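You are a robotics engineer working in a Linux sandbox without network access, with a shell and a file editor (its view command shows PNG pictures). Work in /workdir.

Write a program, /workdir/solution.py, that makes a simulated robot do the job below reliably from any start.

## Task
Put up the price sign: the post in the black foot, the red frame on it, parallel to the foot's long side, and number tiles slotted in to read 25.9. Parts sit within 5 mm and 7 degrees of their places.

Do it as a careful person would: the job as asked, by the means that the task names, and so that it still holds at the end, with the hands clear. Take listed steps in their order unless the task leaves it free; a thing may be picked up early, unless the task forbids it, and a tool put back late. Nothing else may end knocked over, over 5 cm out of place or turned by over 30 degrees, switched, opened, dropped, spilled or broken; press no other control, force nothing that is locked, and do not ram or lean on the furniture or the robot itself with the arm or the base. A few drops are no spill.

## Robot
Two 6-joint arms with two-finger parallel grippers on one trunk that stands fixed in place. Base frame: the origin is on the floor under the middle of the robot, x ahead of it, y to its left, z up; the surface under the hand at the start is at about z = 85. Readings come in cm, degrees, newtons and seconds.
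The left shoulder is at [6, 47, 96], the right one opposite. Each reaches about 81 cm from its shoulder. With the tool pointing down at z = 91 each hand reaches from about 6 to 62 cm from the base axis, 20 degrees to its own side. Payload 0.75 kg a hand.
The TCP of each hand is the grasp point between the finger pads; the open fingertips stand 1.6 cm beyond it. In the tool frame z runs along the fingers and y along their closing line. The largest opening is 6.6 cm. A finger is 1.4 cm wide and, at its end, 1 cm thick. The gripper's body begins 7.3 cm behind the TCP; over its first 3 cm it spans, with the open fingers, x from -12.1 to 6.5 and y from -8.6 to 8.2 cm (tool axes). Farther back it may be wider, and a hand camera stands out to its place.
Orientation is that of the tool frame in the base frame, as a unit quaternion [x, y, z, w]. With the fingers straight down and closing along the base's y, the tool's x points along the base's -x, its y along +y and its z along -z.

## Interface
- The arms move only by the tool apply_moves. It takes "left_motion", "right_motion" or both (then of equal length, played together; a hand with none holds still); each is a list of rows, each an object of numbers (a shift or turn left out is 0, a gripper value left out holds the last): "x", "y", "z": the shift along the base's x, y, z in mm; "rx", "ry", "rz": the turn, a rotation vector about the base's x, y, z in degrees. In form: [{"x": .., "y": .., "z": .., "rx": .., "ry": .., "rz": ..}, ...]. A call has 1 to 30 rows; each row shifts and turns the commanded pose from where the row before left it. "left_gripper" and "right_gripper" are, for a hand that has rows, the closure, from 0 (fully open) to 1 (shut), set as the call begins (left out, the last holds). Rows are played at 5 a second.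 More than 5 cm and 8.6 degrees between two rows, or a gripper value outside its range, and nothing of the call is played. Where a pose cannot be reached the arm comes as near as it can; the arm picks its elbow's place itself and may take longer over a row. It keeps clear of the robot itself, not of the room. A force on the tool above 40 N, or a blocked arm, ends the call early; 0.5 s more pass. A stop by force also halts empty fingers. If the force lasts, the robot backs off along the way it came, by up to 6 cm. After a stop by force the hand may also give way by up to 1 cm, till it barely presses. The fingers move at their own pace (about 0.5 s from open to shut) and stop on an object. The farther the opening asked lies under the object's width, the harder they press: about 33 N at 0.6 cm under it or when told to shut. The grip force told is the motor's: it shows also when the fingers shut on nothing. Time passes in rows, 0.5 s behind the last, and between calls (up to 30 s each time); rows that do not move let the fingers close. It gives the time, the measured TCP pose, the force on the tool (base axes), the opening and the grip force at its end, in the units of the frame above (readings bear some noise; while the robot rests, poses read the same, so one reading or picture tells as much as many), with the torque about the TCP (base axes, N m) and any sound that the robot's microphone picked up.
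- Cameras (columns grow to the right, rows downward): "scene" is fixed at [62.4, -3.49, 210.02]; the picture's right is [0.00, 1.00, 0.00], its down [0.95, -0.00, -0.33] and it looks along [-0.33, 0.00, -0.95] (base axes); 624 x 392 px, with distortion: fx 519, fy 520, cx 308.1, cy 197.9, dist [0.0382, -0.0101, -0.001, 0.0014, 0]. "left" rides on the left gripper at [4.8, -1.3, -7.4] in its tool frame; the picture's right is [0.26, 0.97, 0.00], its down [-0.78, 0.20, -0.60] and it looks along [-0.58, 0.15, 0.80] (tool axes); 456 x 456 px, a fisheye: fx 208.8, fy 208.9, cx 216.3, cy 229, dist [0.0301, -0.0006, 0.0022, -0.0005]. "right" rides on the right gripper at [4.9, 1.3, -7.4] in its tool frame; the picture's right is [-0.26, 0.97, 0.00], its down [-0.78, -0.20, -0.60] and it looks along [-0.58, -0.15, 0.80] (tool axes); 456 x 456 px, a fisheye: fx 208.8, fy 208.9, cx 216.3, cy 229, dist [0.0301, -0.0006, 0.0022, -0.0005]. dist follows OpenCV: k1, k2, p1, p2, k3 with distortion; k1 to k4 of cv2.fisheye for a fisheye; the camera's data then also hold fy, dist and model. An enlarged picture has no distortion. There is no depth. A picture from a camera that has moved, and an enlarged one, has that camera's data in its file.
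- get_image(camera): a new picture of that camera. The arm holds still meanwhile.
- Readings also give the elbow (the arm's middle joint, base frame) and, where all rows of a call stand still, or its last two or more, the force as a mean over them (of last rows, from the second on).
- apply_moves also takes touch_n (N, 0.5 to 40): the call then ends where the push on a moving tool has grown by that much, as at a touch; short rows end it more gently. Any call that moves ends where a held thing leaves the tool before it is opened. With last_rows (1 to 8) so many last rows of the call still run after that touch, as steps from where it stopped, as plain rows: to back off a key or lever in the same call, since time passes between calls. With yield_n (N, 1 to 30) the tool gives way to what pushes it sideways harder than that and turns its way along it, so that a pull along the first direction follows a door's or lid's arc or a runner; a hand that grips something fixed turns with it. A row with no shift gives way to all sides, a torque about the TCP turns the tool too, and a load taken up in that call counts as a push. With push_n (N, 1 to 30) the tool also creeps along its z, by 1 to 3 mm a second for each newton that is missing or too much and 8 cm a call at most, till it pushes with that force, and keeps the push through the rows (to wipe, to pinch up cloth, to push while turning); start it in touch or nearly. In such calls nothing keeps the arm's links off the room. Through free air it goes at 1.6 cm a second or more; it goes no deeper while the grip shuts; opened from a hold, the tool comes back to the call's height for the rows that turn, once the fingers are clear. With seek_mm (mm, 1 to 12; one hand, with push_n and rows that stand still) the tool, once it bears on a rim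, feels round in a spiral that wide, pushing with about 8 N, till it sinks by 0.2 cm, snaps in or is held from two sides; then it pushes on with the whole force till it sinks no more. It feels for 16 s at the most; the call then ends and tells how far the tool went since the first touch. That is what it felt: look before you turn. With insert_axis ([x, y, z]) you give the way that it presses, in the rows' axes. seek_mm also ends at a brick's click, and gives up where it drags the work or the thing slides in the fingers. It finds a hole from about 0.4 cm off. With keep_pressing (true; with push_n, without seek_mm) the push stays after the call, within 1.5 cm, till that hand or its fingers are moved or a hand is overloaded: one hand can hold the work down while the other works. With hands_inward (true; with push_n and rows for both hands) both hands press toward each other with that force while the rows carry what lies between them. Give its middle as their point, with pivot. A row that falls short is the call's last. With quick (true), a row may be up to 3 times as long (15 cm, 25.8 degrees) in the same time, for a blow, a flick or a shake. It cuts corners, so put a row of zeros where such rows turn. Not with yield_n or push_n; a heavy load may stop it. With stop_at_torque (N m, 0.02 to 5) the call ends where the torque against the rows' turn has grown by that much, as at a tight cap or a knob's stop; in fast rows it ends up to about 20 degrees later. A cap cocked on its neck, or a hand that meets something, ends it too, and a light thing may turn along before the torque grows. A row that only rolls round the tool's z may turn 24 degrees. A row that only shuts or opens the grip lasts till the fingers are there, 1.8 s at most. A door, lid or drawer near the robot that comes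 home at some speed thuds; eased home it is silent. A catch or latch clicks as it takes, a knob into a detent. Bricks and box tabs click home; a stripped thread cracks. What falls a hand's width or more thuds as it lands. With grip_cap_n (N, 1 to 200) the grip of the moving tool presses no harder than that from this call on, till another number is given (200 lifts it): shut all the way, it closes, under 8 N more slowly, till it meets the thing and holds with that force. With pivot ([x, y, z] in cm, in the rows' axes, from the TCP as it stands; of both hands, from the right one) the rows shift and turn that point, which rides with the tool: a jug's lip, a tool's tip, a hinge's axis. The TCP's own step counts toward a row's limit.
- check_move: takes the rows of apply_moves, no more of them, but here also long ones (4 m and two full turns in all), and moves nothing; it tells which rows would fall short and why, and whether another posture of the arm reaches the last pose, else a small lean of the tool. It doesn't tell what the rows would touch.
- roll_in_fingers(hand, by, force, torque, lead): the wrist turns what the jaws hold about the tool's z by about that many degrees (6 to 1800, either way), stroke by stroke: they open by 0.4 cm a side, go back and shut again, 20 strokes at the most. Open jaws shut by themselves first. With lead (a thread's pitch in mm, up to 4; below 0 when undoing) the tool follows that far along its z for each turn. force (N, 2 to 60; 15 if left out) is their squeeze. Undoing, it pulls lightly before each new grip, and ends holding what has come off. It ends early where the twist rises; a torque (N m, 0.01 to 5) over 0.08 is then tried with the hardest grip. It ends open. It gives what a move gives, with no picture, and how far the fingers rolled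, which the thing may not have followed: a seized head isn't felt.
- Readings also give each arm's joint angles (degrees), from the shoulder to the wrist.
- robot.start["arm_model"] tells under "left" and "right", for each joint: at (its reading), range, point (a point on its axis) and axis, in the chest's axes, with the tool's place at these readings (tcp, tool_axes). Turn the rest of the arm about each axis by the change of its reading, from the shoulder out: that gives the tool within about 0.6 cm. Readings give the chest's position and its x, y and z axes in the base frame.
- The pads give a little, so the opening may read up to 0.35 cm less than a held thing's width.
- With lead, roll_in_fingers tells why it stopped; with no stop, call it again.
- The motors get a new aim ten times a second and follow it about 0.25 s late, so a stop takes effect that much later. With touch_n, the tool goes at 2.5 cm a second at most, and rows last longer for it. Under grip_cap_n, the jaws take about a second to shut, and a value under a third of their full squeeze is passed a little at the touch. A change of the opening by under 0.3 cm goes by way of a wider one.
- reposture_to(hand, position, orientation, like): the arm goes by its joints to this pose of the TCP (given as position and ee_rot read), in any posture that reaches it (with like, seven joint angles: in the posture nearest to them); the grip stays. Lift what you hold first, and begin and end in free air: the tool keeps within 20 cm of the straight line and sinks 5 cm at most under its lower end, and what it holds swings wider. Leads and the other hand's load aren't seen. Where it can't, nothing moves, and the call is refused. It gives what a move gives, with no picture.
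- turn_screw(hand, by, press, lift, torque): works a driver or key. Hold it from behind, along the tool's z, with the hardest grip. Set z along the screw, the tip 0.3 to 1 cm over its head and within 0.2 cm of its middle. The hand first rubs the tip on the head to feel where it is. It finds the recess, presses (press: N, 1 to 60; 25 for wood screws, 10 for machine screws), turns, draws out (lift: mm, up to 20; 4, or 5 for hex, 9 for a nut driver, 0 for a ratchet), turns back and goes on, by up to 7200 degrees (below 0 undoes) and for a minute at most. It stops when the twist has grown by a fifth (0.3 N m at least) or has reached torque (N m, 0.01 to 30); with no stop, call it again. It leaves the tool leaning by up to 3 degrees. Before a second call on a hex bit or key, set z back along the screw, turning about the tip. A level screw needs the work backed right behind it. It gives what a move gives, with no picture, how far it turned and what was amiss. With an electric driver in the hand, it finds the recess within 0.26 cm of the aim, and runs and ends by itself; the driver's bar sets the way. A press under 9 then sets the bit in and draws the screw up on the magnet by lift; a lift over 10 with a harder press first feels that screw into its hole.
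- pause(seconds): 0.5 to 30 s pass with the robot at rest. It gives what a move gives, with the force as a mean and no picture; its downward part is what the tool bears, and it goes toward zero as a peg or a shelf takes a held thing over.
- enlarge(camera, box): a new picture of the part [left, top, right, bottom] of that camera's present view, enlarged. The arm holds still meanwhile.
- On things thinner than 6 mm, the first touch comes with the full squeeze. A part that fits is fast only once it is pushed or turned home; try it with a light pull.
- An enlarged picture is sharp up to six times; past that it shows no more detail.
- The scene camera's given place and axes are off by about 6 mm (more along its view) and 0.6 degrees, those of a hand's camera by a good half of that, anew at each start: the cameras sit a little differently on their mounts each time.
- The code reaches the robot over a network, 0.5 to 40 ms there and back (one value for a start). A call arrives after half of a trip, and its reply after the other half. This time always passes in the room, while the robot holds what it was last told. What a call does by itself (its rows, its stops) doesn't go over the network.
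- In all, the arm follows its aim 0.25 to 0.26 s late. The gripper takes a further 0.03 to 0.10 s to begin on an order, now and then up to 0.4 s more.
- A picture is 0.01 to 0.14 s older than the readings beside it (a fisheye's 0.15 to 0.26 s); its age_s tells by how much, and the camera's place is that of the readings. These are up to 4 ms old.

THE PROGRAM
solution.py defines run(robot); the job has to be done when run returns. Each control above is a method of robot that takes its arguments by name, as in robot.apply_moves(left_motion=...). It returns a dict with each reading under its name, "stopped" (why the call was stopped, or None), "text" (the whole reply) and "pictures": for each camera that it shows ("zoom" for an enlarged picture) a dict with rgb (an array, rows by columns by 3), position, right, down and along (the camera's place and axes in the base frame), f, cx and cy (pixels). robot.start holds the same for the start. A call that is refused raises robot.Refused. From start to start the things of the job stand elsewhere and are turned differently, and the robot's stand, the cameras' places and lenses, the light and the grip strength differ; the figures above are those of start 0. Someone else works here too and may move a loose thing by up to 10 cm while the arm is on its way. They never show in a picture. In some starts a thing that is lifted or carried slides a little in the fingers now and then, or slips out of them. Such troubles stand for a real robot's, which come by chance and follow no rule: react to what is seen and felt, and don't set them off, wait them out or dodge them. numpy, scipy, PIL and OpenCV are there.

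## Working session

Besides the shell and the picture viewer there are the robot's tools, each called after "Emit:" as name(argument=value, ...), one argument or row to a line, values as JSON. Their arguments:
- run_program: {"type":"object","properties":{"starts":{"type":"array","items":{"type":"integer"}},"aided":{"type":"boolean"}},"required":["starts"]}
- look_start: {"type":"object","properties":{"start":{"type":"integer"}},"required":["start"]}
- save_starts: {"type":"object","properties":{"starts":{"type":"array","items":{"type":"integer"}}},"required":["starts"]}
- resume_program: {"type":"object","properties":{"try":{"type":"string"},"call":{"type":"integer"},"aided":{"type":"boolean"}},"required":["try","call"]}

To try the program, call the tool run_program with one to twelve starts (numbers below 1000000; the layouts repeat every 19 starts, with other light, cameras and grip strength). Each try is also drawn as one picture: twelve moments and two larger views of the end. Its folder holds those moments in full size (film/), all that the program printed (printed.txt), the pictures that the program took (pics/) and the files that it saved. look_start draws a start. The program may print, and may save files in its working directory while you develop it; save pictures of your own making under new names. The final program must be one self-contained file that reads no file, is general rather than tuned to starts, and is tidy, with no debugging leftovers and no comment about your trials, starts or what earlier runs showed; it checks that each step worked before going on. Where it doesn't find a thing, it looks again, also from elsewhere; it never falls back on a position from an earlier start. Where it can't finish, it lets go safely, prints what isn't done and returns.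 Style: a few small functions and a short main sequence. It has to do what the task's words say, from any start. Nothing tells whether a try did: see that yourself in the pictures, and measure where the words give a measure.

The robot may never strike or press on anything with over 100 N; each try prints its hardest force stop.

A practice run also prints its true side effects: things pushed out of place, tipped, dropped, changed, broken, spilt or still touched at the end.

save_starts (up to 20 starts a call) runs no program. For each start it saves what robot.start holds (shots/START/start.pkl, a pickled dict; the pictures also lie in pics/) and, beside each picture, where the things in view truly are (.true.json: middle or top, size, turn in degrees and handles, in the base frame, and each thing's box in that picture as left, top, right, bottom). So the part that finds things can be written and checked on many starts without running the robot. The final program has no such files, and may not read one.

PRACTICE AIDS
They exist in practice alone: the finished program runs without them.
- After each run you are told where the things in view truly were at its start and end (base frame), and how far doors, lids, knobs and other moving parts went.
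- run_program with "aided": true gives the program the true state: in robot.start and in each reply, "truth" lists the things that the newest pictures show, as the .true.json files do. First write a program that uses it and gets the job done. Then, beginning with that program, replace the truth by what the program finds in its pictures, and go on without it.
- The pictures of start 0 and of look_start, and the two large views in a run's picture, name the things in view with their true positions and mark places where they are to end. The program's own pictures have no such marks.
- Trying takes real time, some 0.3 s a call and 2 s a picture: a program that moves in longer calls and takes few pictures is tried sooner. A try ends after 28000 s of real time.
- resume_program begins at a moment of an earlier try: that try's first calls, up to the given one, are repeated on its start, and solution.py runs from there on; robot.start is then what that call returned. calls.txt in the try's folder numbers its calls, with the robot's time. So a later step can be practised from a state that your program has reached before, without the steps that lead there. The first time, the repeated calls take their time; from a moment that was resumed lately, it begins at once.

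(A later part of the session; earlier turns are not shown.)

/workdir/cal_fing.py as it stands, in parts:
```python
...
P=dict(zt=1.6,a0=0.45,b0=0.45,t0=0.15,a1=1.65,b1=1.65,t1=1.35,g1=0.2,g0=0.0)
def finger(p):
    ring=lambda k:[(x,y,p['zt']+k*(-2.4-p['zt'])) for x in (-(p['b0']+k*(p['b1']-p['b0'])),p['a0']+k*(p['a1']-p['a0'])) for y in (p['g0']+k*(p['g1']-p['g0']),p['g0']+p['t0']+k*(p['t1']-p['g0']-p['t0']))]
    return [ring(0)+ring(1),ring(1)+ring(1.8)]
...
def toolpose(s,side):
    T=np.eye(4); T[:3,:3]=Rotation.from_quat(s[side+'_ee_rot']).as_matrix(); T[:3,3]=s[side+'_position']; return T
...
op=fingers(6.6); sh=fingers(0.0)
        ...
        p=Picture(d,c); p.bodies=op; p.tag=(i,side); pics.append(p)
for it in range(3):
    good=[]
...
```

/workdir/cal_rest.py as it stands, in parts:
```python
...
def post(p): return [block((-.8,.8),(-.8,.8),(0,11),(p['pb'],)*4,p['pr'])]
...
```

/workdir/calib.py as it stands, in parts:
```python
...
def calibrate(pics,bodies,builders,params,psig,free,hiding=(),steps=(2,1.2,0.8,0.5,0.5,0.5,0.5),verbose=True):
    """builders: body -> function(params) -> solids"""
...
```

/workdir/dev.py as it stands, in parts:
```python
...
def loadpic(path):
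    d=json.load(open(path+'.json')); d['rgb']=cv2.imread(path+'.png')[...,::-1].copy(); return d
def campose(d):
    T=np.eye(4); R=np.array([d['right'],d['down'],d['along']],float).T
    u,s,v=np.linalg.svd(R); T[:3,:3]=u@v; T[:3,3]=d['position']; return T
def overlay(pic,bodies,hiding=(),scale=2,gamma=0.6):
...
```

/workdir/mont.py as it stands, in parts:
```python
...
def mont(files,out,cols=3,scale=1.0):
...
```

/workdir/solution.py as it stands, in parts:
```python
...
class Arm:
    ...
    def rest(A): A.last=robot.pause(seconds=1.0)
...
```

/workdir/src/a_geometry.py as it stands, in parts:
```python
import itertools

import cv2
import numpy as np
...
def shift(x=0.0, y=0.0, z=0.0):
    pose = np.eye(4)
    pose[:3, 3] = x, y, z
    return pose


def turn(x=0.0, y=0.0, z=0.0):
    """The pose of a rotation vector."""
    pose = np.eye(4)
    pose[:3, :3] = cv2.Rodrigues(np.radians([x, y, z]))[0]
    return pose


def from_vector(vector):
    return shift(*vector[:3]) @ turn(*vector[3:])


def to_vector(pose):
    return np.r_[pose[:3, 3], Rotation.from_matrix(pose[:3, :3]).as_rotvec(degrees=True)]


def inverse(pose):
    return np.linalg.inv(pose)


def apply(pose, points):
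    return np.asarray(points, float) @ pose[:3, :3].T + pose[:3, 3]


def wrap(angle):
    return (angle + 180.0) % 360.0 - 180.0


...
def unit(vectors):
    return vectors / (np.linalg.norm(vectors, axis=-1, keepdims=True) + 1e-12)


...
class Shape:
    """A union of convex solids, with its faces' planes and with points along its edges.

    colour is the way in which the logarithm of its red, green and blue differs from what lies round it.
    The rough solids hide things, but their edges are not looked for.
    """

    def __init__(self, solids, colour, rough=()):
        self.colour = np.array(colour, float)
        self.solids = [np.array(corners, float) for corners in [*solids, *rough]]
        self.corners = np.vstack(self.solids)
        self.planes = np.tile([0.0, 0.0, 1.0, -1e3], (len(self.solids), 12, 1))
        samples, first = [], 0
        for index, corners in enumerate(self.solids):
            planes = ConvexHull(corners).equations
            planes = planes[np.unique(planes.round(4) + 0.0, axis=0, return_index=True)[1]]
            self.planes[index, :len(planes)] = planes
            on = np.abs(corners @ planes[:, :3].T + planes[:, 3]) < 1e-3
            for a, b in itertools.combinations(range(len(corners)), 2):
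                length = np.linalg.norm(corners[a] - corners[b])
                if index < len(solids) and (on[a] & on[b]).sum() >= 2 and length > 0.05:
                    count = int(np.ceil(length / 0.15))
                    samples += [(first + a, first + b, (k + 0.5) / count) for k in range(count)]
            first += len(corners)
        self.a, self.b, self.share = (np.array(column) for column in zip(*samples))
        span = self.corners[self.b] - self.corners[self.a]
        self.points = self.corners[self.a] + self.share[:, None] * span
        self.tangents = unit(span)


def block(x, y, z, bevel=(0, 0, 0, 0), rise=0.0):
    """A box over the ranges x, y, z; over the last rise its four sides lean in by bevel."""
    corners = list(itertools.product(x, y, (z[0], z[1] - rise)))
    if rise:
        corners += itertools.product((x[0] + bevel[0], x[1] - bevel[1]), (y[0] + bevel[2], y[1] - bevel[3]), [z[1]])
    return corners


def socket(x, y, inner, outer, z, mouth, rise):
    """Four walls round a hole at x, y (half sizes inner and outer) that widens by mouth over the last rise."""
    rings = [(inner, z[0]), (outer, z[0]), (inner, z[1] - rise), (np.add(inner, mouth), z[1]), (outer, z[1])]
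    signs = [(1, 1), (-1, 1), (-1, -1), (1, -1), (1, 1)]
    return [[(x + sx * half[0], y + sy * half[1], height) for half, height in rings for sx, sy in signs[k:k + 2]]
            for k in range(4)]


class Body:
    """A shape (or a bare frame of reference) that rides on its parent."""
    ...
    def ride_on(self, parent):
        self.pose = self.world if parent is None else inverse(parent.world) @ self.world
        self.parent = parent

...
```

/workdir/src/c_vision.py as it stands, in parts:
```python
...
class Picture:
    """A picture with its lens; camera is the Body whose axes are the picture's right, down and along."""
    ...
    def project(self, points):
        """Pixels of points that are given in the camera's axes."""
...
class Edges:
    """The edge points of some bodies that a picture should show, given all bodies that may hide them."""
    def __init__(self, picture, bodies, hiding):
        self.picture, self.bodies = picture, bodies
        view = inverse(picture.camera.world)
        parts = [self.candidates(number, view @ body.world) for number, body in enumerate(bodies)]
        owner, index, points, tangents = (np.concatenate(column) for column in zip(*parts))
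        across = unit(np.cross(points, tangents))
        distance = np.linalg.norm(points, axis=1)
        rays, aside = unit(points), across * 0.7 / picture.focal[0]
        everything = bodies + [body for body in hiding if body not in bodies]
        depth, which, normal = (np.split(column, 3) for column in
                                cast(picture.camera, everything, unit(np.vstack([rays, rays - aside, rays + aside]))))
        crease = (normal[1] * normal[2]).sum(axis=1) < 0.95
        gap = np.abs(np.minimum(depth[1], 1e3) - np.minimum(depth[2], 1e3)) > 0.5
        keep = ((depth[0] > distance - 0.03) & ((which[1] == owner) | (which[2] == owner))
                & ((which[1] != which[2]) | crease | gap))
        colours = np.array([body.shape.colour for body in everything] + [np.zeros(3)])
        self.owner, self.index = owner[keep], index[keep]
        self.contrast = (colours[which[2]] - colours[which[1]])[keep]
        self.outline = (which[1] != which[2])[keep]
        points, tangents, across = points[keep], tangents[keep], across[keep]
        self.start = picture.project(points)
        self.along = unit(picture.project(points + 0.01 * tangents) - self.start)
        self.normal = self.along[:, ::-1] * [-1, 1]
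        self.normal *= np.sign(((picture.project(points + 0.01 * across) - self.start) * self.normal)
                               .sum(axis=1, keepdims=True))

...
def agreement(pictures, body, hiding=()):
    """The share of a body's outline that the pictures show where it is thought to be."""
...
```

View /workdir/tmp/a.png

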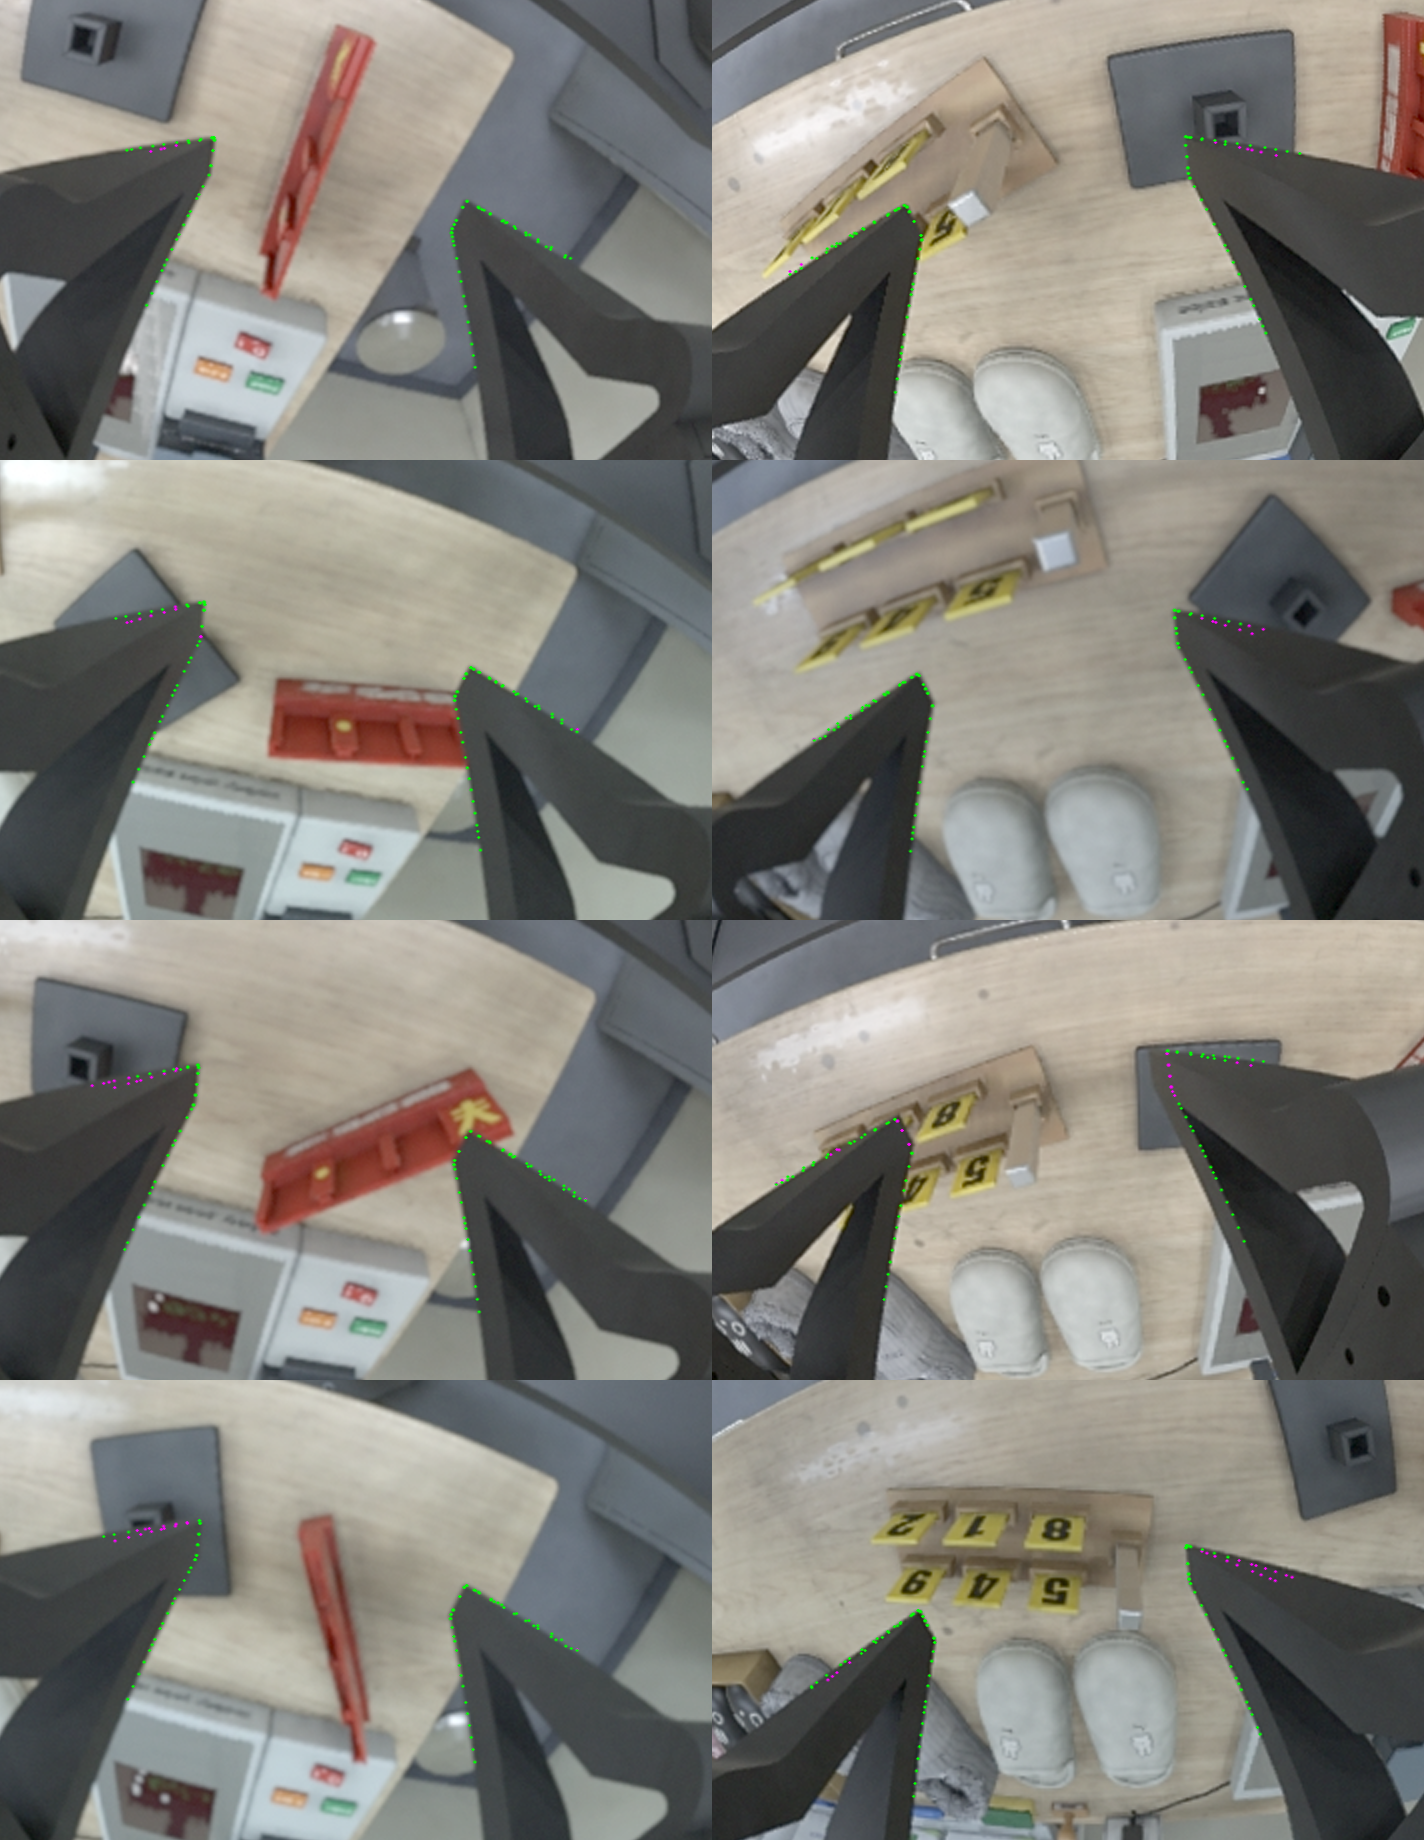

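```bash
cd /workdir && cat > cal_fing2.py <<'EOF'
exec(open('cal_fing.py').read().split('pics=[];free={}')[0])
P.update(a0=0.5,b0=0.5,a1=1.7,b1=1.7,t0=0.15,t1=1.5,g1=0.2)
FS=Shape(finger(P)[:1],(-1/3,)*3,finger(P)[1:])
for b in op+sh: b.shape=FS
_init=Edges.__init__
def init(self,*a):
    _init(self,*a); k=self.outline
    for n in ('owner','index','contrast','outline','start','along','normal'): setattr(self,n,getattr(self,n)[k])
Edges.__init__=init
D='runs/007_start0/pics/'
pics=[];free={}
for names,h,bs in ((['011','013'],0,op),(['017','019'],90,op),(['024','026'],45,op),(['030','032'],-45,op),(['037','039'],135,op),(['044','046'],90,sh)):
    T=shift(36,-8,104)@turn(z=h)@turn(y=180)
    for n in names:
        d=loadpic(D+n+'_zoom'); 
        if n==names[0]:
            g=Body('g',None,None,np.eye(4)); c=Body('c',None,g,inverse(T)@campose(d)@from_vector([.3,.4,0,1,5,-7])); p=Picture(d,c)
            fit([p],bs,{g:[1,1,1,3,3,3]}); fit([p],bs,{g:[.4,.4,.4,2,2,2]})
        else:
            g=Body('g',None,None,g.pose); c=Body('c',None,g,c.pose); p=Picture(d,c); fit([p],bs,{g:[.2,.2,.2,1,1,1]})
        p.bodies=bs; a=[round(agreement([p],b,bs),2) for b in bs]; print(n,a,to_vector(g.pose))
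        if n==names[1]: pics.append(p); free[g]=[.2,.2,.2,1,1,1]
ext=list(pics)
own=[]
for i in list(range(19)):
    s=pickle.load(open(f'shots/{i}/start.pkl','rb'))
    for side in ('left','right'):
        d=s['pictures'][side]; c=Body('c',None,None,inverse(toolpose(s,side))@campose(d)); c.nominal=c.pose
        p=Picture(d,c); p.bodies=op; p.tag=(i,side); own.append(p)
B={b:finger for b in op+sh}
calibrate(ext,op,B,P,{'*':0.1,'zt':0.001,'g0':0.03},free,steps=(3,2,1.5,0.8,0.5,0.5),verbose=False)
for it in range(2):
    for p in own:
        c=p.camera; c.pose=c.nominal
        fit([p],op,{c:[.3,.3,.3,.35,.35,.35]}); p.a=(agreement([p],op[0],op)+agreement([p],op[1],op))/2; p.v=to_vector(inverse(c.nominal)@c.pose)
    good=[p for p in own if p.a>0.6]
    V=np.array([np.r_[p.camera.pose[:3,3]-p.camera.nominal[:3,3],p.v[3:]] for p in good]); print(len(good),'agree',np.mean([p.a for p in own]),'mean(tool axes)',V.mean(0),'sd',V.std(0))
    for sd in ('left','right'): print(sd,V[[p.tag[1]==sd for p in good]].mean(0))
    if it==0: calibrate(ext+good,op,B,P,{'*':0.1,'zt':0.001,'g0':0.03},{**free,**{p.camera:[.2,.2,.2,.3,.3,.3] for p in good}},steps=(1.5,0.8,0.5),verbose=False)
mont([overlay(p,p.bodies,scale=1.2) for p in ext],'tmp/a.png',3)
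EOF
time python3 cal_fing2.py | sed 's/np.float64//g'
```

```text
011 [(0.91), 0.0] [ 0.87 -0.29 -0.69  0.39 -3.07 -1.48]
013 [(0.9), 0.0] [ 0.88 -0.32 -0.81  0.77 -3.04 -1.52]
017 [(0.83), (0.35)] [ 1.3   1.51 -1.25 -3.35 -1.93 -0.43]
019 [(0.77), (0.17)] [ 1.32  1.55 -1.16 -4.78 -2.38  0.57]
024 [(0.84), (0.48)] [ 1.27 -0.2  -0.86 -0.61  1.14  1.44]
026 [(0.71), (0.25)] [ 1.28 -0.21 -0.87 -0.48  1.39  1.19]
030 [(0.66), (1.0)] [ 0.96 -0.32 -1.29  0.87  0.38 -3.07]
032 [(0.31), (0.92)] [ 0.93 -0.35 -1.37  1.5  -0.2  -2.71]
037 [(0.55), (0.62)] [  1.28   1.78  -0.51  -3.42  -1.07 -10.96]
039 [(0.18), (0.52)] [  1.37   1.81  -0.69  -4.06  -1.54 -11.32]
044 [(0.48), (0.33)] [-0.08  0.6   0.53 -1.44  0.04 -0.21]
046 [(0.2), (0.21)] [-0.11  0.54  0.67 -1.6   0.07 -0.33]
zt=1.600(0.001), a0=0.587(0.025), b0=0.534(0.025), t0=0.064(0.020), a1=1.751(0.029), b1=1.727(0.031), t1=1.719(0.022), g1=0.318(0.018), g0=-0.025(0.013)
20 agree 0.602496908673326 mean(tool axes) [-0.24  0.03  0.28 -0.06  0.01  0.  ] sd [0.25 0.2  0.22 0.07 0.06 0.1 ]
left [-0.29  0.13  0.34 -0.08  0.   -0.03]
right [-0.2  -0.05  0.24 -0.05  0.02  0.03]
zt=1.600(0.001), a0=0.568(0.009), b0=0.564(0.009), t0=0.025(0.019), a1=1.441(0.014), b1=1.338(0.012), t1=1.921(0.022), g1=0.149(0.012), g0=-0.010(0.010)
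38 agree 0.8825306085498972 mean(tool axes) [-0.27  0.02  0.21 -0.16 -0.02 -0.05] sd [0.24 0.21 0.33 0.09 0.1  0.14]
left [-0.24  0.15  0.12 -0.21 -0.09 -0.11]
right [-0.31 -0.11  0.3  -0.11  0.06  0.02]
real	0m14.355s
user	0m22.180s
sys	0m0.397s
```

View /workdir/tmp/a.png

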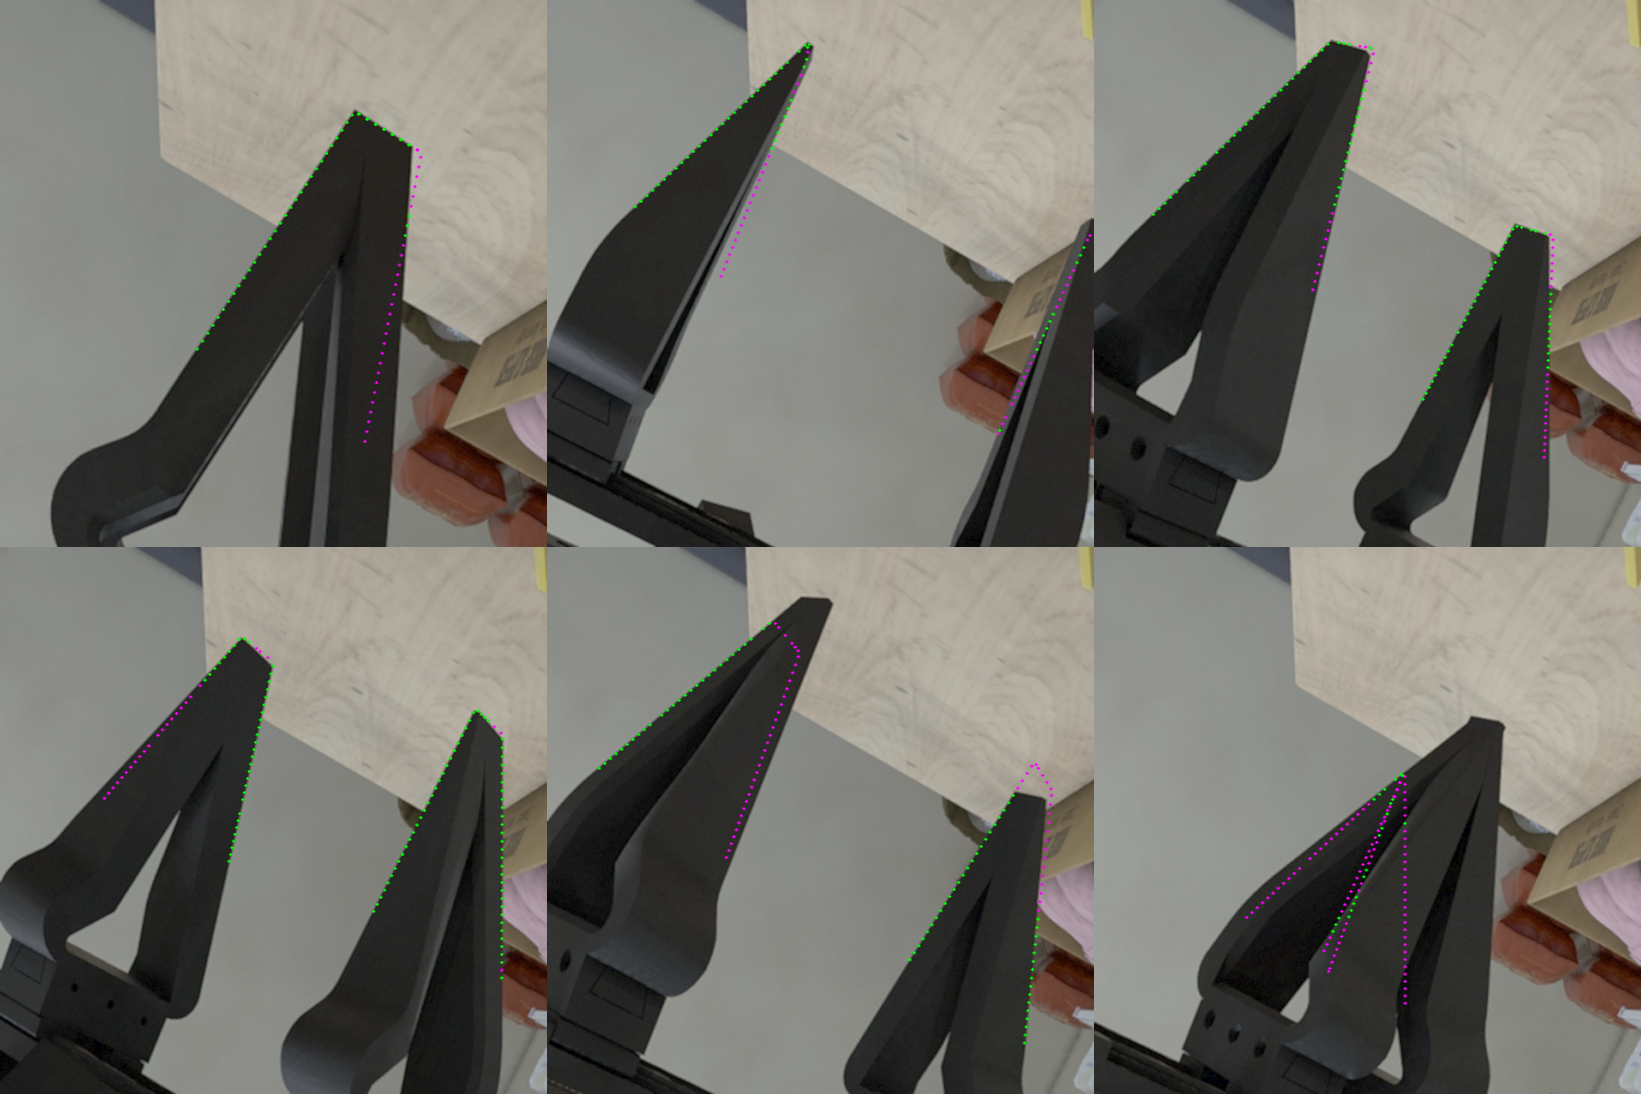

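```bash
cd /workdir && python3 - <<'EOF'
s=open('cal_fing2.py').read()
s=s.replace("P.update(a0=0.5,b0=0.5,a1=1.7,b1=1.7,t0=0.15,t1=1.5,g1=0.2)","""P=dict(zt=1.6,a0=0.52,a1=1.72,c=0.35,t0=0.12,t1=1.7,g1=0.29,g0=0.0)
def finger(p):
    def ring(k):
        z=p['zt']+k*(-2.4-p['zt']); a=p['a0']+k*(p['a1']-p['a0']); g=p['g0']+k*(p['g1']-p['g0']); t=p['g0']+p['t0']+k*(p['t1']-p['g0']-p['t0'])
        return [(s*x,y,z) for s in (-1,1) for x,y in ((a,g),(a-p['c']*(t-g),t))]
    return [ring(0)+ring(1),ring(1)+ring(1.8)]
finger.n=1""")
s=s.replace(",(['037','039'],135,op),(['044','046'],90,sh))",")")
s=s.replace("'g0':0.03","'g0':0.02,'t0':0.02").replace("for it in range(2):","for it in range(3):").replace("if it==0:","if it<2:")
s=s.replace("for p in ext],'tmp/a.png',3)","for p in ext+own[:2]],'tmp/a.png',3)")
open('cal_fing2.py','w').write(s)
EOF
time python3 cal_fing2.py | sed 's/np.float64//g'
```

```text
011 [(0.96), 0.0] [ 1.02  0.19 -0.61 -5.76 -3.65 -0.15]
013 [(0.94), 0.0] [ 1.03  0.21 -0.62 -7.54 -3.69  0.01]
017 [(1.0), (0.39)] [ 1.1   1.53 -1.13 -4.06 -2.41  0.19]
019 [(1.0), (0.12)] [ 1.22  1.59 -1.16 -4.27 -2.89  1.24]
024 [(0.63), (0.56)] [ 1.2   0.   -0.88 -0.65 -0.83  2.65]
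026 [(0.55), (0.31)] [ 1.23 -0.02 -0.91 -0.79 -0.76  2.51]
030 [(0.68), (0.73)] [ 0.54 -0.69 -1.16  1.2  -1.28 -2.23]
032 [(0.35), (0.56)] [ 0.56 -0.7  -1.22  1.33 -1.24 -1.92]
zt=1.600(0.001), a0=0.513(0.006), a1=1.679(0.019), c=0.104(0.015), t0=0.099(0.013), t1=1.953(0.025), g1=0.435(0.017), g0=-0.024(0.013)
21 agree 0.6076591425492801 mean(tool axes) [-0.09  0.    0.11 -0.12  0.    0.05] sd [0.22 0.19 0.3  0.04 0.04 0.11]
left [-0.09  0.05  0.07 -0.13  0.01  0.11]
right [-0.1  -0.04  0.14 -0.11  0.   -0.01]
zt=1.600(0.001), a0=0.505(0.004), a1=1.706(0.007), c=0.259(0.005), t0=0.092(0.012), t1=1.926(0.020), g1=0.300(0.010), g0=0.000(0.009)
38 agree 0.964771856251247 mean(tool axes) [-0.3  -0.    0.11 -0.19  0.01  0.11] sd [0.25 0.18 0.33 0.11 0.1  0.2 ]
left [-0.29  0.09 -0.01 -0.17 -0.06  0.04]
right [-0.32 -0.1   0.23 -0.2   0.08  0.18]
zt=1.600(0.001), a0=0.495(0.004), a1=1.707(0.005), c=0.280(0.004), t0=0.086(0.012), t1=1.930(0.020), g1=0.289(0.009), g0=0.003(0.008)
38 agree 0.9669108138659254 mean(tool axes) [-0.33 -0.    0.09 -0.1   0.01  0.08] sd [0.25 0.18 0.33 0.12 0.08 0.22]
left [-0.3   0.09 -0.03 -0.11 -0.04 -0.05]
right [-0.35 -0.09  0.2  -0.09  0.05  0.22]
real	0m29.234s
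user	0m40.143s
sys	0m0.463s
```

View /workdir/tmp/a.png

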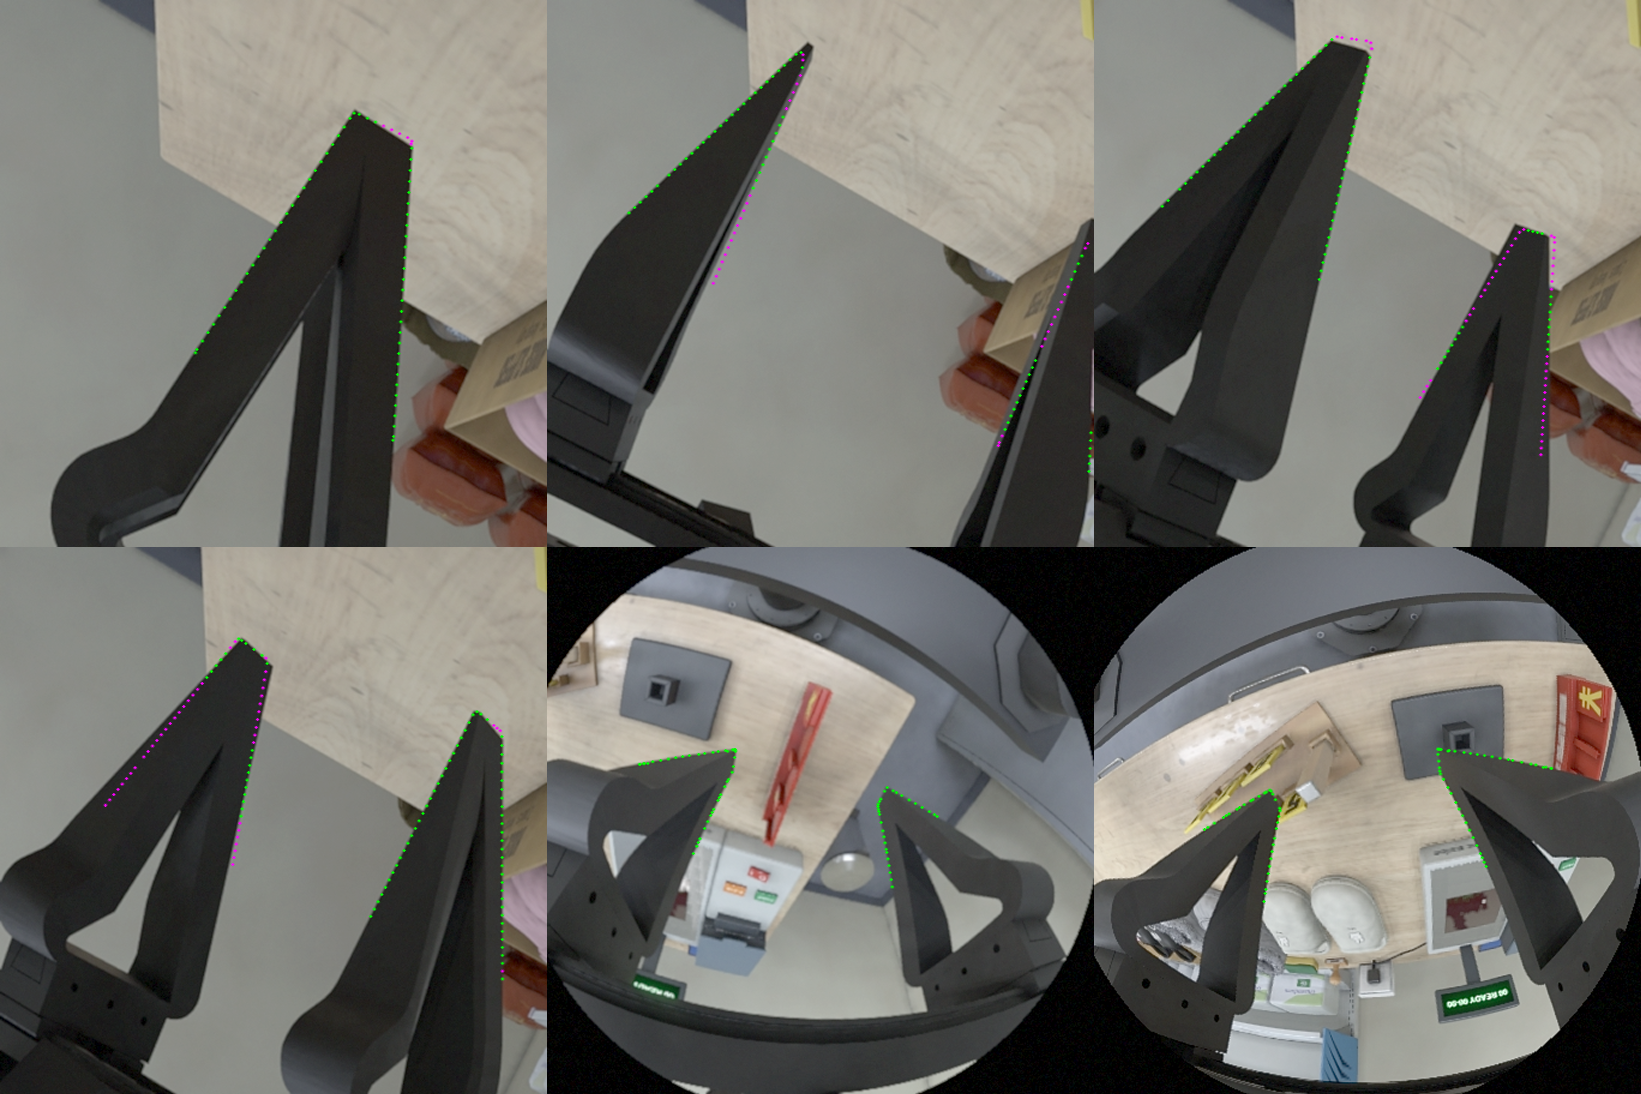

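```bash
cd /workdir && python3 - <<'EOF'
s=open('src/a_geometry.py').read()
s=s.replace('''    The rough solids hide things, but their edges are not looked for.
    """

    def __init__(self, solids, colour, rough=()):
        self.colour = np.array(colour, float)''','''    The rough solids take up room and hide things, but their edges are not looked for.
    """

    def __init__(self, solids, colour, rough=(), creases=True):
        self.colour, self.creases = np.array(colour, float), creases''')
s=s.replace("import itertools\n","import itertools\nfrom collections import namedtuple\n")
open('src/a_geometry.py','w').write(s)
s=open('src/c_vision.py').read()
s=s.replace('''        keep = ((depth[0] > distance - 0.03) & ((which[1] == owner) | (which[2] == owner))
                & ((which[1] != which[2]) | crease | gap))''','''        inner = (crease | gap) & np.array([body.shape.creases for body in bodies])[owner]
        keep = ((depth[0] > distance - 0.03) & ((which[1] == owner) | (which[2] == owner))
                & ((which[1] != which[2]) | inner))''')
open('src/c_vision.py','w').write(s)
EOF
cat > src/b_parts.py <<'EOF'


# ---------------------------------------------------------------- the parts (origin under the middle, front towards -y)

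BENCH = 85.0
RED, YELLOW, DARK, PLAIN = (1, -1, 0), (0, 1, -1), (-1 / 3, -1 / 3, -1 / 3), (0, 0, 0)
SLOTS = (-3.3, 1.11, 6.21)
POCKETS = [(x, y) for y in (-2.8, 2.8) for x in (-4.3, 1.9, 8.1)]
POST_POCKET = (-9.9, 0.0)


def frame_solids():
    """The bar, the back, and the ribs and front lips between the slots."""
    solids = [block((-8.8, 8.8), (-1.19, 1.19), (0, 3)),
              block((-8.8, 8.8), (0.235, 0.6), (3, 7.7), (0, 0, 0.19, 0), 0.3)]
    ribs, lips = ([-8.8, *(x + end * half for x in SLOTS for end in (-1, 1)), 8.8] for half in (2.04, 1.74))
    for k in range(4):
        solids.append(block(ribs[2 * k:2 * k + 2], (-0.235, 0.235), (3, 7.39),
                            (0.13 * (k > 0), 0.13 * (k < 3), 0, 0), 0.17))
        solids.append(block(lips[2 * k:2 * k + 2], (-0.55, -0.235), (3, 7.39), (0, 0, 0, 0.14), 0.2))
    return solids


def holder_solids():
    """The plate and the pockets of the tiles and of the post."""
    pockets = [(x, y, 2.5, 0.76) for x, y in POCKETS] + [(*POST_POCKET, 1.38, 1.38)]
    return [block((-11.85, 11.85), (-4.6, 4.6), (0, 0.6))] + [
        block((x - a, x + a), (y - b, y + b), (0.6, 2.4)) for x, y, a, b in pockets]


def finger_solid(start, end):
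    """The stretch of a finger between two distances from its tip; its pad lies at y = 0."""
    return [(side * x, y, 1.6 - d) for d in (start, end) for side in (-1, 1)
            for x, y in ((0.5 + 0.302 * d, 0.072 * d), (0.475 + 0.194 * d, 0.09 + 0.46 * d))]


FOOT = Shape([block((-6.48, 6.48), (-4.98, 4.98), (0.1, 1.2), (0.17,) * 4, 0.17),
              *socket(0, 0, (0.88, 0.88), (1.355, 1.355), (1.2, 3.8), 0.475, 0.48)], DARK)
POST = Shape([block((-0.8, 0.8), (-0.8, 0.8), (0, 11), (0.15,) * 4, 0.15)], PLAIN)
FRAME = Shape(frame_solids(), RED)
TILE = Shape([block((-2, 2), (-0.2, 0.2), (0, 6.6))], YELLOW)
HOLDER = Shape(holder_solids(), PLAIN)
FINGER = Shape([finger_solid(0, 4)], DARK, creases=False,
               rough=[finger_solid(4, 6), block((-3.2, 3.2), (0.4, 2.5), (-7.3, -4.4))])
PALM = Shape([block((-12.1, 3.5), (-8.6, 8.6), (-12, -7.3)), block((3, 6.8), (-3.6, 3.6), (-11, -6.4)),
              block((-4.5, 4.5), (-4.5, 4.5), (-24, -12))], DARK)


def gap_between(one, other):
    """About how far two bodies are apart (below 0 where they overlap)."""
    gap = np.inf
    for a, b in ((one, other), (other, one)):
        points = apply(inverse(b.world) @ a.world, np.vstack([a.shape.corners, a.shape.points[::3]]))
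        outside = np.maximum(b.shape.corners.min(axis=0) - points, points - b.shape.corners.max(axis=0)).max(axis=1)
        near = points[outside < outside.min() + 4]
        if outside.min() > 6:
            return outside.min()
        planes = b.shape.planes
        gap = min(gap, (planes[..., :3] @ near.T + planes[..., 3:]).max(axis=1).min())
    return gap
EOF
cat > src/d_arm.py <<'EOF'


# ---------------------------------------------------------------- the arms

UPPER_ARM, FOREARM, WRIST_TO_TCP, FULL_OPENING = 30.58, 30.0, 20.0, 6.6
STICTION = np.array([0.18, 0.4, 0.35, 0.12, 0.06, 0.2])  # degrees by which an aim leads its joint before that moves
TRAVEL_HEIGHT = 107.5


class Trouble(Exception):
    """A step did not work."""


def tool(heading, tilt):
    """Fingers down, raised by tilt towards the heading; the camera is on the side that they point away from."""
    return turn(z=heading) @ turn(y=180 - tilt)


def camera_pose(data):
    pose = shift(*data["position"])
    pose[:3, :3] = Rotation.from_matrix(np.array([data["right"], data["down"], data["along"]]).T).as_matrix()
    return pose


def zoom_box(picture, points):
    """The box of a whole picture whose enlargement shows the points."""
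    local = apply(inverse(picture.camera.world), points)
    flat = np.clip(local[:, :2] / np.maximum(local[:, 2:], 0.1), -1.7, 1.7)
    half = max(np.ptp(flat, axis=0).max() / 2, picture.size[0] / picture.focal[0] / 12)
    middle = (flat.min(axis=0) + flat.max(axis=0)) / 2
    pixels = picture.project(np.array([[*(middle + half * np.array(signs)), 1]
                                       for signs in itertools.product((-1, 1), (-1, 1))]))
    low = np.clip([pixels[:2, 0].max(), pixels[::2, 1].max()], 0, picture.size - 30)
    high = np.clip([pixels[2:, 0].min(), pixels[1::2, 1].min()], low + 30, picture.size)
    return [int(value) for value in (*low, *high)]


class Camera(Body):
    """A camera whose place, on its parent, can be corrected by fitting."""

    def __init__(self, robot, name, parent=None):
        super().__init__(name, pose=camera_pose(robot.start["pictures"][name]))
        self.ride_on(parent)
        self.robot, self.first = robot, Picture(robot.start["pictures"][name], self)

    def whole(self):
        return Picture(self.robot.get_image(camera=self.name)["pictures"][self.name], self)

    def zoom(self, points):
        return Picture(self.robot.enlarge(camera=self.name, box=zoom_box(self.first, points))["pictures"]["zoom"], self)


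class Arm:
    """reading is the tool as the motors tell it, hand the tool as the camera finds it, grip carries what is held."""

    def __init__(self, robot, side):
        self.robot, self.side = robot, side
        self.shoulder = np.array([6.0, 47.0 if side == "left" else -47.0, 96.0])
        self.reading = Body("reading")
        self.hand = Body("hand", PALM, self.reading)
        self.grip = Body("grip", None, self.hand)
        self.fingers = [Body("finger", FINGER, self.hand) for _ in range(2)]
        self.bodies, self.held = [self.hand, *self.fingers], None
        self.read(robot.start)
        self.command = self.reading.pose
        self.camera = Camera(robot, side, self.hand)

    def read(self, reply):
        pose = shift(*reply[self.side + "_position"])
        pose[:3, :3] = Rotation.from_quat(reply[self.side + "_ee_rot"]).as_matrix()
        self.reading.pose, self.opening = pose, reply[self.side + "_gripper_width"]
        for finger, finger_pose in zip(self.fingers, finger_poses(self.opening)):
            finger.pose = finger_pose

    def wrist(self, poses):
        return poses[..., :3, 3] - WRIST_TO_TCP * poses[..., :3, 2] - self.shoulder

    def joints(self, poses):
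        """Swing, lean and elbow, then the wrist's roll, bend and spin, for one tool pose or many."""
        x, y, z = self.wrist(poses).T
        elbow = np.arccos(np.clip((x * x + y * y + z * z - UPPER_ARM ** 2 - FOREARM ** 2) / (2 * UPPER_ARM * FOREARM),
                                  -1, 1))
        lean = np.arctan2(np.hypot(x, y), z) - np.arctan2(FOREARM * np.sin(elbow), UPPER_ARM + FOREARM * np.cos(elbow))
        swing = np.arctan2(y, x)
        m = Rotation.from_euler("ZY", np.stack([swing, lean + elbow], -1)).inv().as_matrix() @ poses[..., :3, :3]
        return np.degrees(np.stack([swing, lean, elbow, np.arctan2(m[..., 1, 2], m[..., 0, 2]),
                                    np.arccos(np.clip(m[..., 2, 2], -1, 1)),
                                    np.arctan2(m[..., 2, 1], -m[..., 2, 0])], -1))

    def pose_at(self, joints):
        swing, lean, elbow, roll, bend, spin = joints
        return (shift(*self.shoulder) @ turn(z=swing) @ turn(y=lean) @ shift(z=UPPER_ARM) @ turn(y=elbow)
                @ shift(z=FOREARM) @ turn(z=roll) @ turn(y=bend) @ turn(z=spin) @ shift(z=WRIST_TO_TCP))

    def strain(self, poses):
        """0 for hand poses that are easy, 1 at the edge of what the arm does well."""
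        poses = poses @ inverse(self.hand.pose)
        span = np.linalg.norm(self.wrist(poses), axis=-1)
        swing, lean, _, roll, bend, spin = self.joints(poses).T
        return np.max([0 * span, (span - 50) / 9, (32 - span) / 10, (lean - 60) / 17, (35 - bend) / 20,
                       (bend - 100) / 20, (np.abs(roll) - 110) / 55, (np.abs(spin) - 130) / 35,
                       (np.abs(swing) - 75) / 20], axis=0)

    def play(self, poses, stride=4.0):
        """Lead the commanded pose through the poses and let the arm come to rest."""
        rows = []
        for pose in poses:
            step = np.r_[pose[:3, 3] - self.command[:3, 3], to_vector(pose @ inverse(self.command))[3:]]
            count = int(max(np.linalg.norm(step[:3]) / stride, np.linalg.norm(step[3:]) / 8)) + 1
            rows += [dict(zip(("x", "y", "z", "rx", "ry", "rz"), (step * [10, 10, 10, 1, 1, 1] / count).tolist()))] * count
            self.command = pose
        rows += [{"x": 0.0}] * 2
        for first in range(0, len(rows), 30):
            reply = self.robot.apply_moves(**{self.side + "_motion": rows[first:first + 30]})
            self.read(reply)
            if reply["stopped"]:
                self.command = self.reading.pose
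                raise Trouble(f"the {self.side} arm stopped: {reply['stopped']}")

    def set_opening(self, opening):
        closure = float(np.clip(1 - opening / FULL_OPENING, 0, 1))
        self.read(self.robot.apply_moves(**{self.side + "_motion": [{"x": 0.0}] * 3, self.side + "_gripper": closure}))

    def raised(self, pose):
        """The hand pose lifted till it and its load clear everything, and drawn in as far as the reach asks."""
        bodies = self.bodies + ([self.held] if self.held else [])
        lowest = min(apply(pose @ inverse(self.hand.world) @ body.world, body.shape.corners)[:, 2].min()
                     for body in bodies)
        pose = shift(z=max(0.0, TRAVEL_HEIGHT - lowest)) @ pose
        wrist = self.wrist(pose @ inverse(self.hand.pose))
        excess = max(0.0, np.hypot(*wrist[:2]) - np.sqrt(max(58.5 ** 2 - wrist[2] ** 2, 400)))
        return shift(*(-excess * unit(wrist[:2]))) @ pose

    def travel(self, goal):
        """Bring the hand to the goal by a way that leads over everything."""
        to_reading = inverse(self.hand.pose)
        start, end = (self.joints(self.raised(pose) @ to_reading) for pose in (self.hand.world, goal))
        way = [self.raised(self.pose_at(joints) @ self.hand.pose)
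               for joints in np.linspace(start, end, int(np.abs(end - start).max() / 5) + 2)]
        self.play([pose @ to_reading for pose in way + [goal]])

    def glide(self, goal, within=0.1, tries=5):
        """Bring the hand straight to a goal nearby, leading each joint by what its friction takes."""
        start, goal = self.reading.pose, goal @ inverse(self.hand.pose)
        whole = to_vector(inverse(start) @ goal)
        count = int(np.linalg.norm(whole[:3]) / 1.5) + 1
        for share in np.r_[np.arange(1, count) / count, np.ones(tries)]:
            if share == 1 and separation(self.reading.pose, goal) < within:
                break
            now = self.joints(self.reading.pose)
            miss, slack = wrap(self.joints(start @ from_vector(share * whole)) - now), wrap(self.joints(self.command) - now)
            way = np.sign(miss)
            lead = np.where(np.abs(miss) > 0.05, way * np.clip(slack * way, STICTION, 3 * STICTION + 0.8), slack)
            self.play([self.pose_at(now + lead + part * miss) for part in (0, 0.5, 1)], stride=0.5)


def finger_poses(opening):
    return [shift(x=0.3) @ turn(z=angle) @ shift(y=max(opening, 0.0) / 2) for angle in (0, 180)]


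def separation(one, other, lever=6.0):
    """How far two poses are apart, with turns counted at a lever."""
    vector = to_vector(inverse(one) @ other)
    return np.linalg.norm(vector * [1, 1, 1, *[np.radians(lever)] * 3])
EOF
cat > test_glide.py <<'EOF'
def run(robot):
    np.set_printoptions(precision=2,suppress=True,linewidth=170)
    import pickle
    L,R=Arm(robot,'left'),Arm(robot,'right')
    rng=np.random.default_rng(1); log=[]
    play=Arm.play
    def p2(s,poses,stride=4.0):
        q0=s.joints(s.reading.pose); c0=s.joints(s.command)
        play(s,poses,stride)
        log.append(dict(side=s.side,q0=q0,c0=c0,q=s.joints(s.reading.pose),c=s.joints(s.command),pose=s.reading.pose,goal=cur[0],k=cur[1]))
    Arm.play=p2; cur=[None,None]
    L.travel(shift(25,47,115)@tool(0,0))
    for A,base in ((R,shift(36,-2,109)@tool(85,45)),(R,shift(44,-4,109)@tool(20,50)),(L,shift(38,10,106)@tool(-60,30))):
        if A is L: R.travel(shift(25,-47,115)@tool(0,0))
        cur[:]=[base,'travel']; A.travel(base); print(A.side,A.strain(base),A.joints(base),to_vector(inverse(base)@A.reading.pose))
        for k in range(14):
            s=[0.5,0.15,0.0][k%3]
            goal=shift(*(rng.normal(size=3)*s-[0,0,0.9*(k%3==2)]))@(A.reading.pose if k%3 else base)@turn(*rng.normal(size=3)*s*3)
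            n=len(log); cur[:]=[goal,k]; A.glide(goal,within=0.04,tries=6)
            print(k,' '.join('%.2f'%separation(e['pose'],goal) for e in log[n:]),'first',log[n]['pose'][:3,3]-goal[:3,3] if len(log)>n else '')
    pickle.dump(log,open('log.pkl','wb'))
EOF
cat src/[a-d]*.py test_glide.py > solution.py; python3 -c "
exec(open('solution.py').read())
import pickle
class R: start=pickle.load(open('shots/0/start.pkl','rb'))
a=Arm(R,'right'); q=a.joints(a.reading.pose); print(q, R.start['right_joint angles'], np.abs(a.pose_at(q)-a.reading.pose).max(), a.strain(np.array([a.reading.pose]*2)))
"
```

```text
[6.10423436e+01 3.12480644e+01 5.11844428e+01 4.32890955e-02
 9.89030950e+01 6.07047711e+01] [61.0, 19.9, 0.0, 62.6, 0.1, 98.8, 60.6] 7.105427357601002e-15 [0.515238 0.515238]
```

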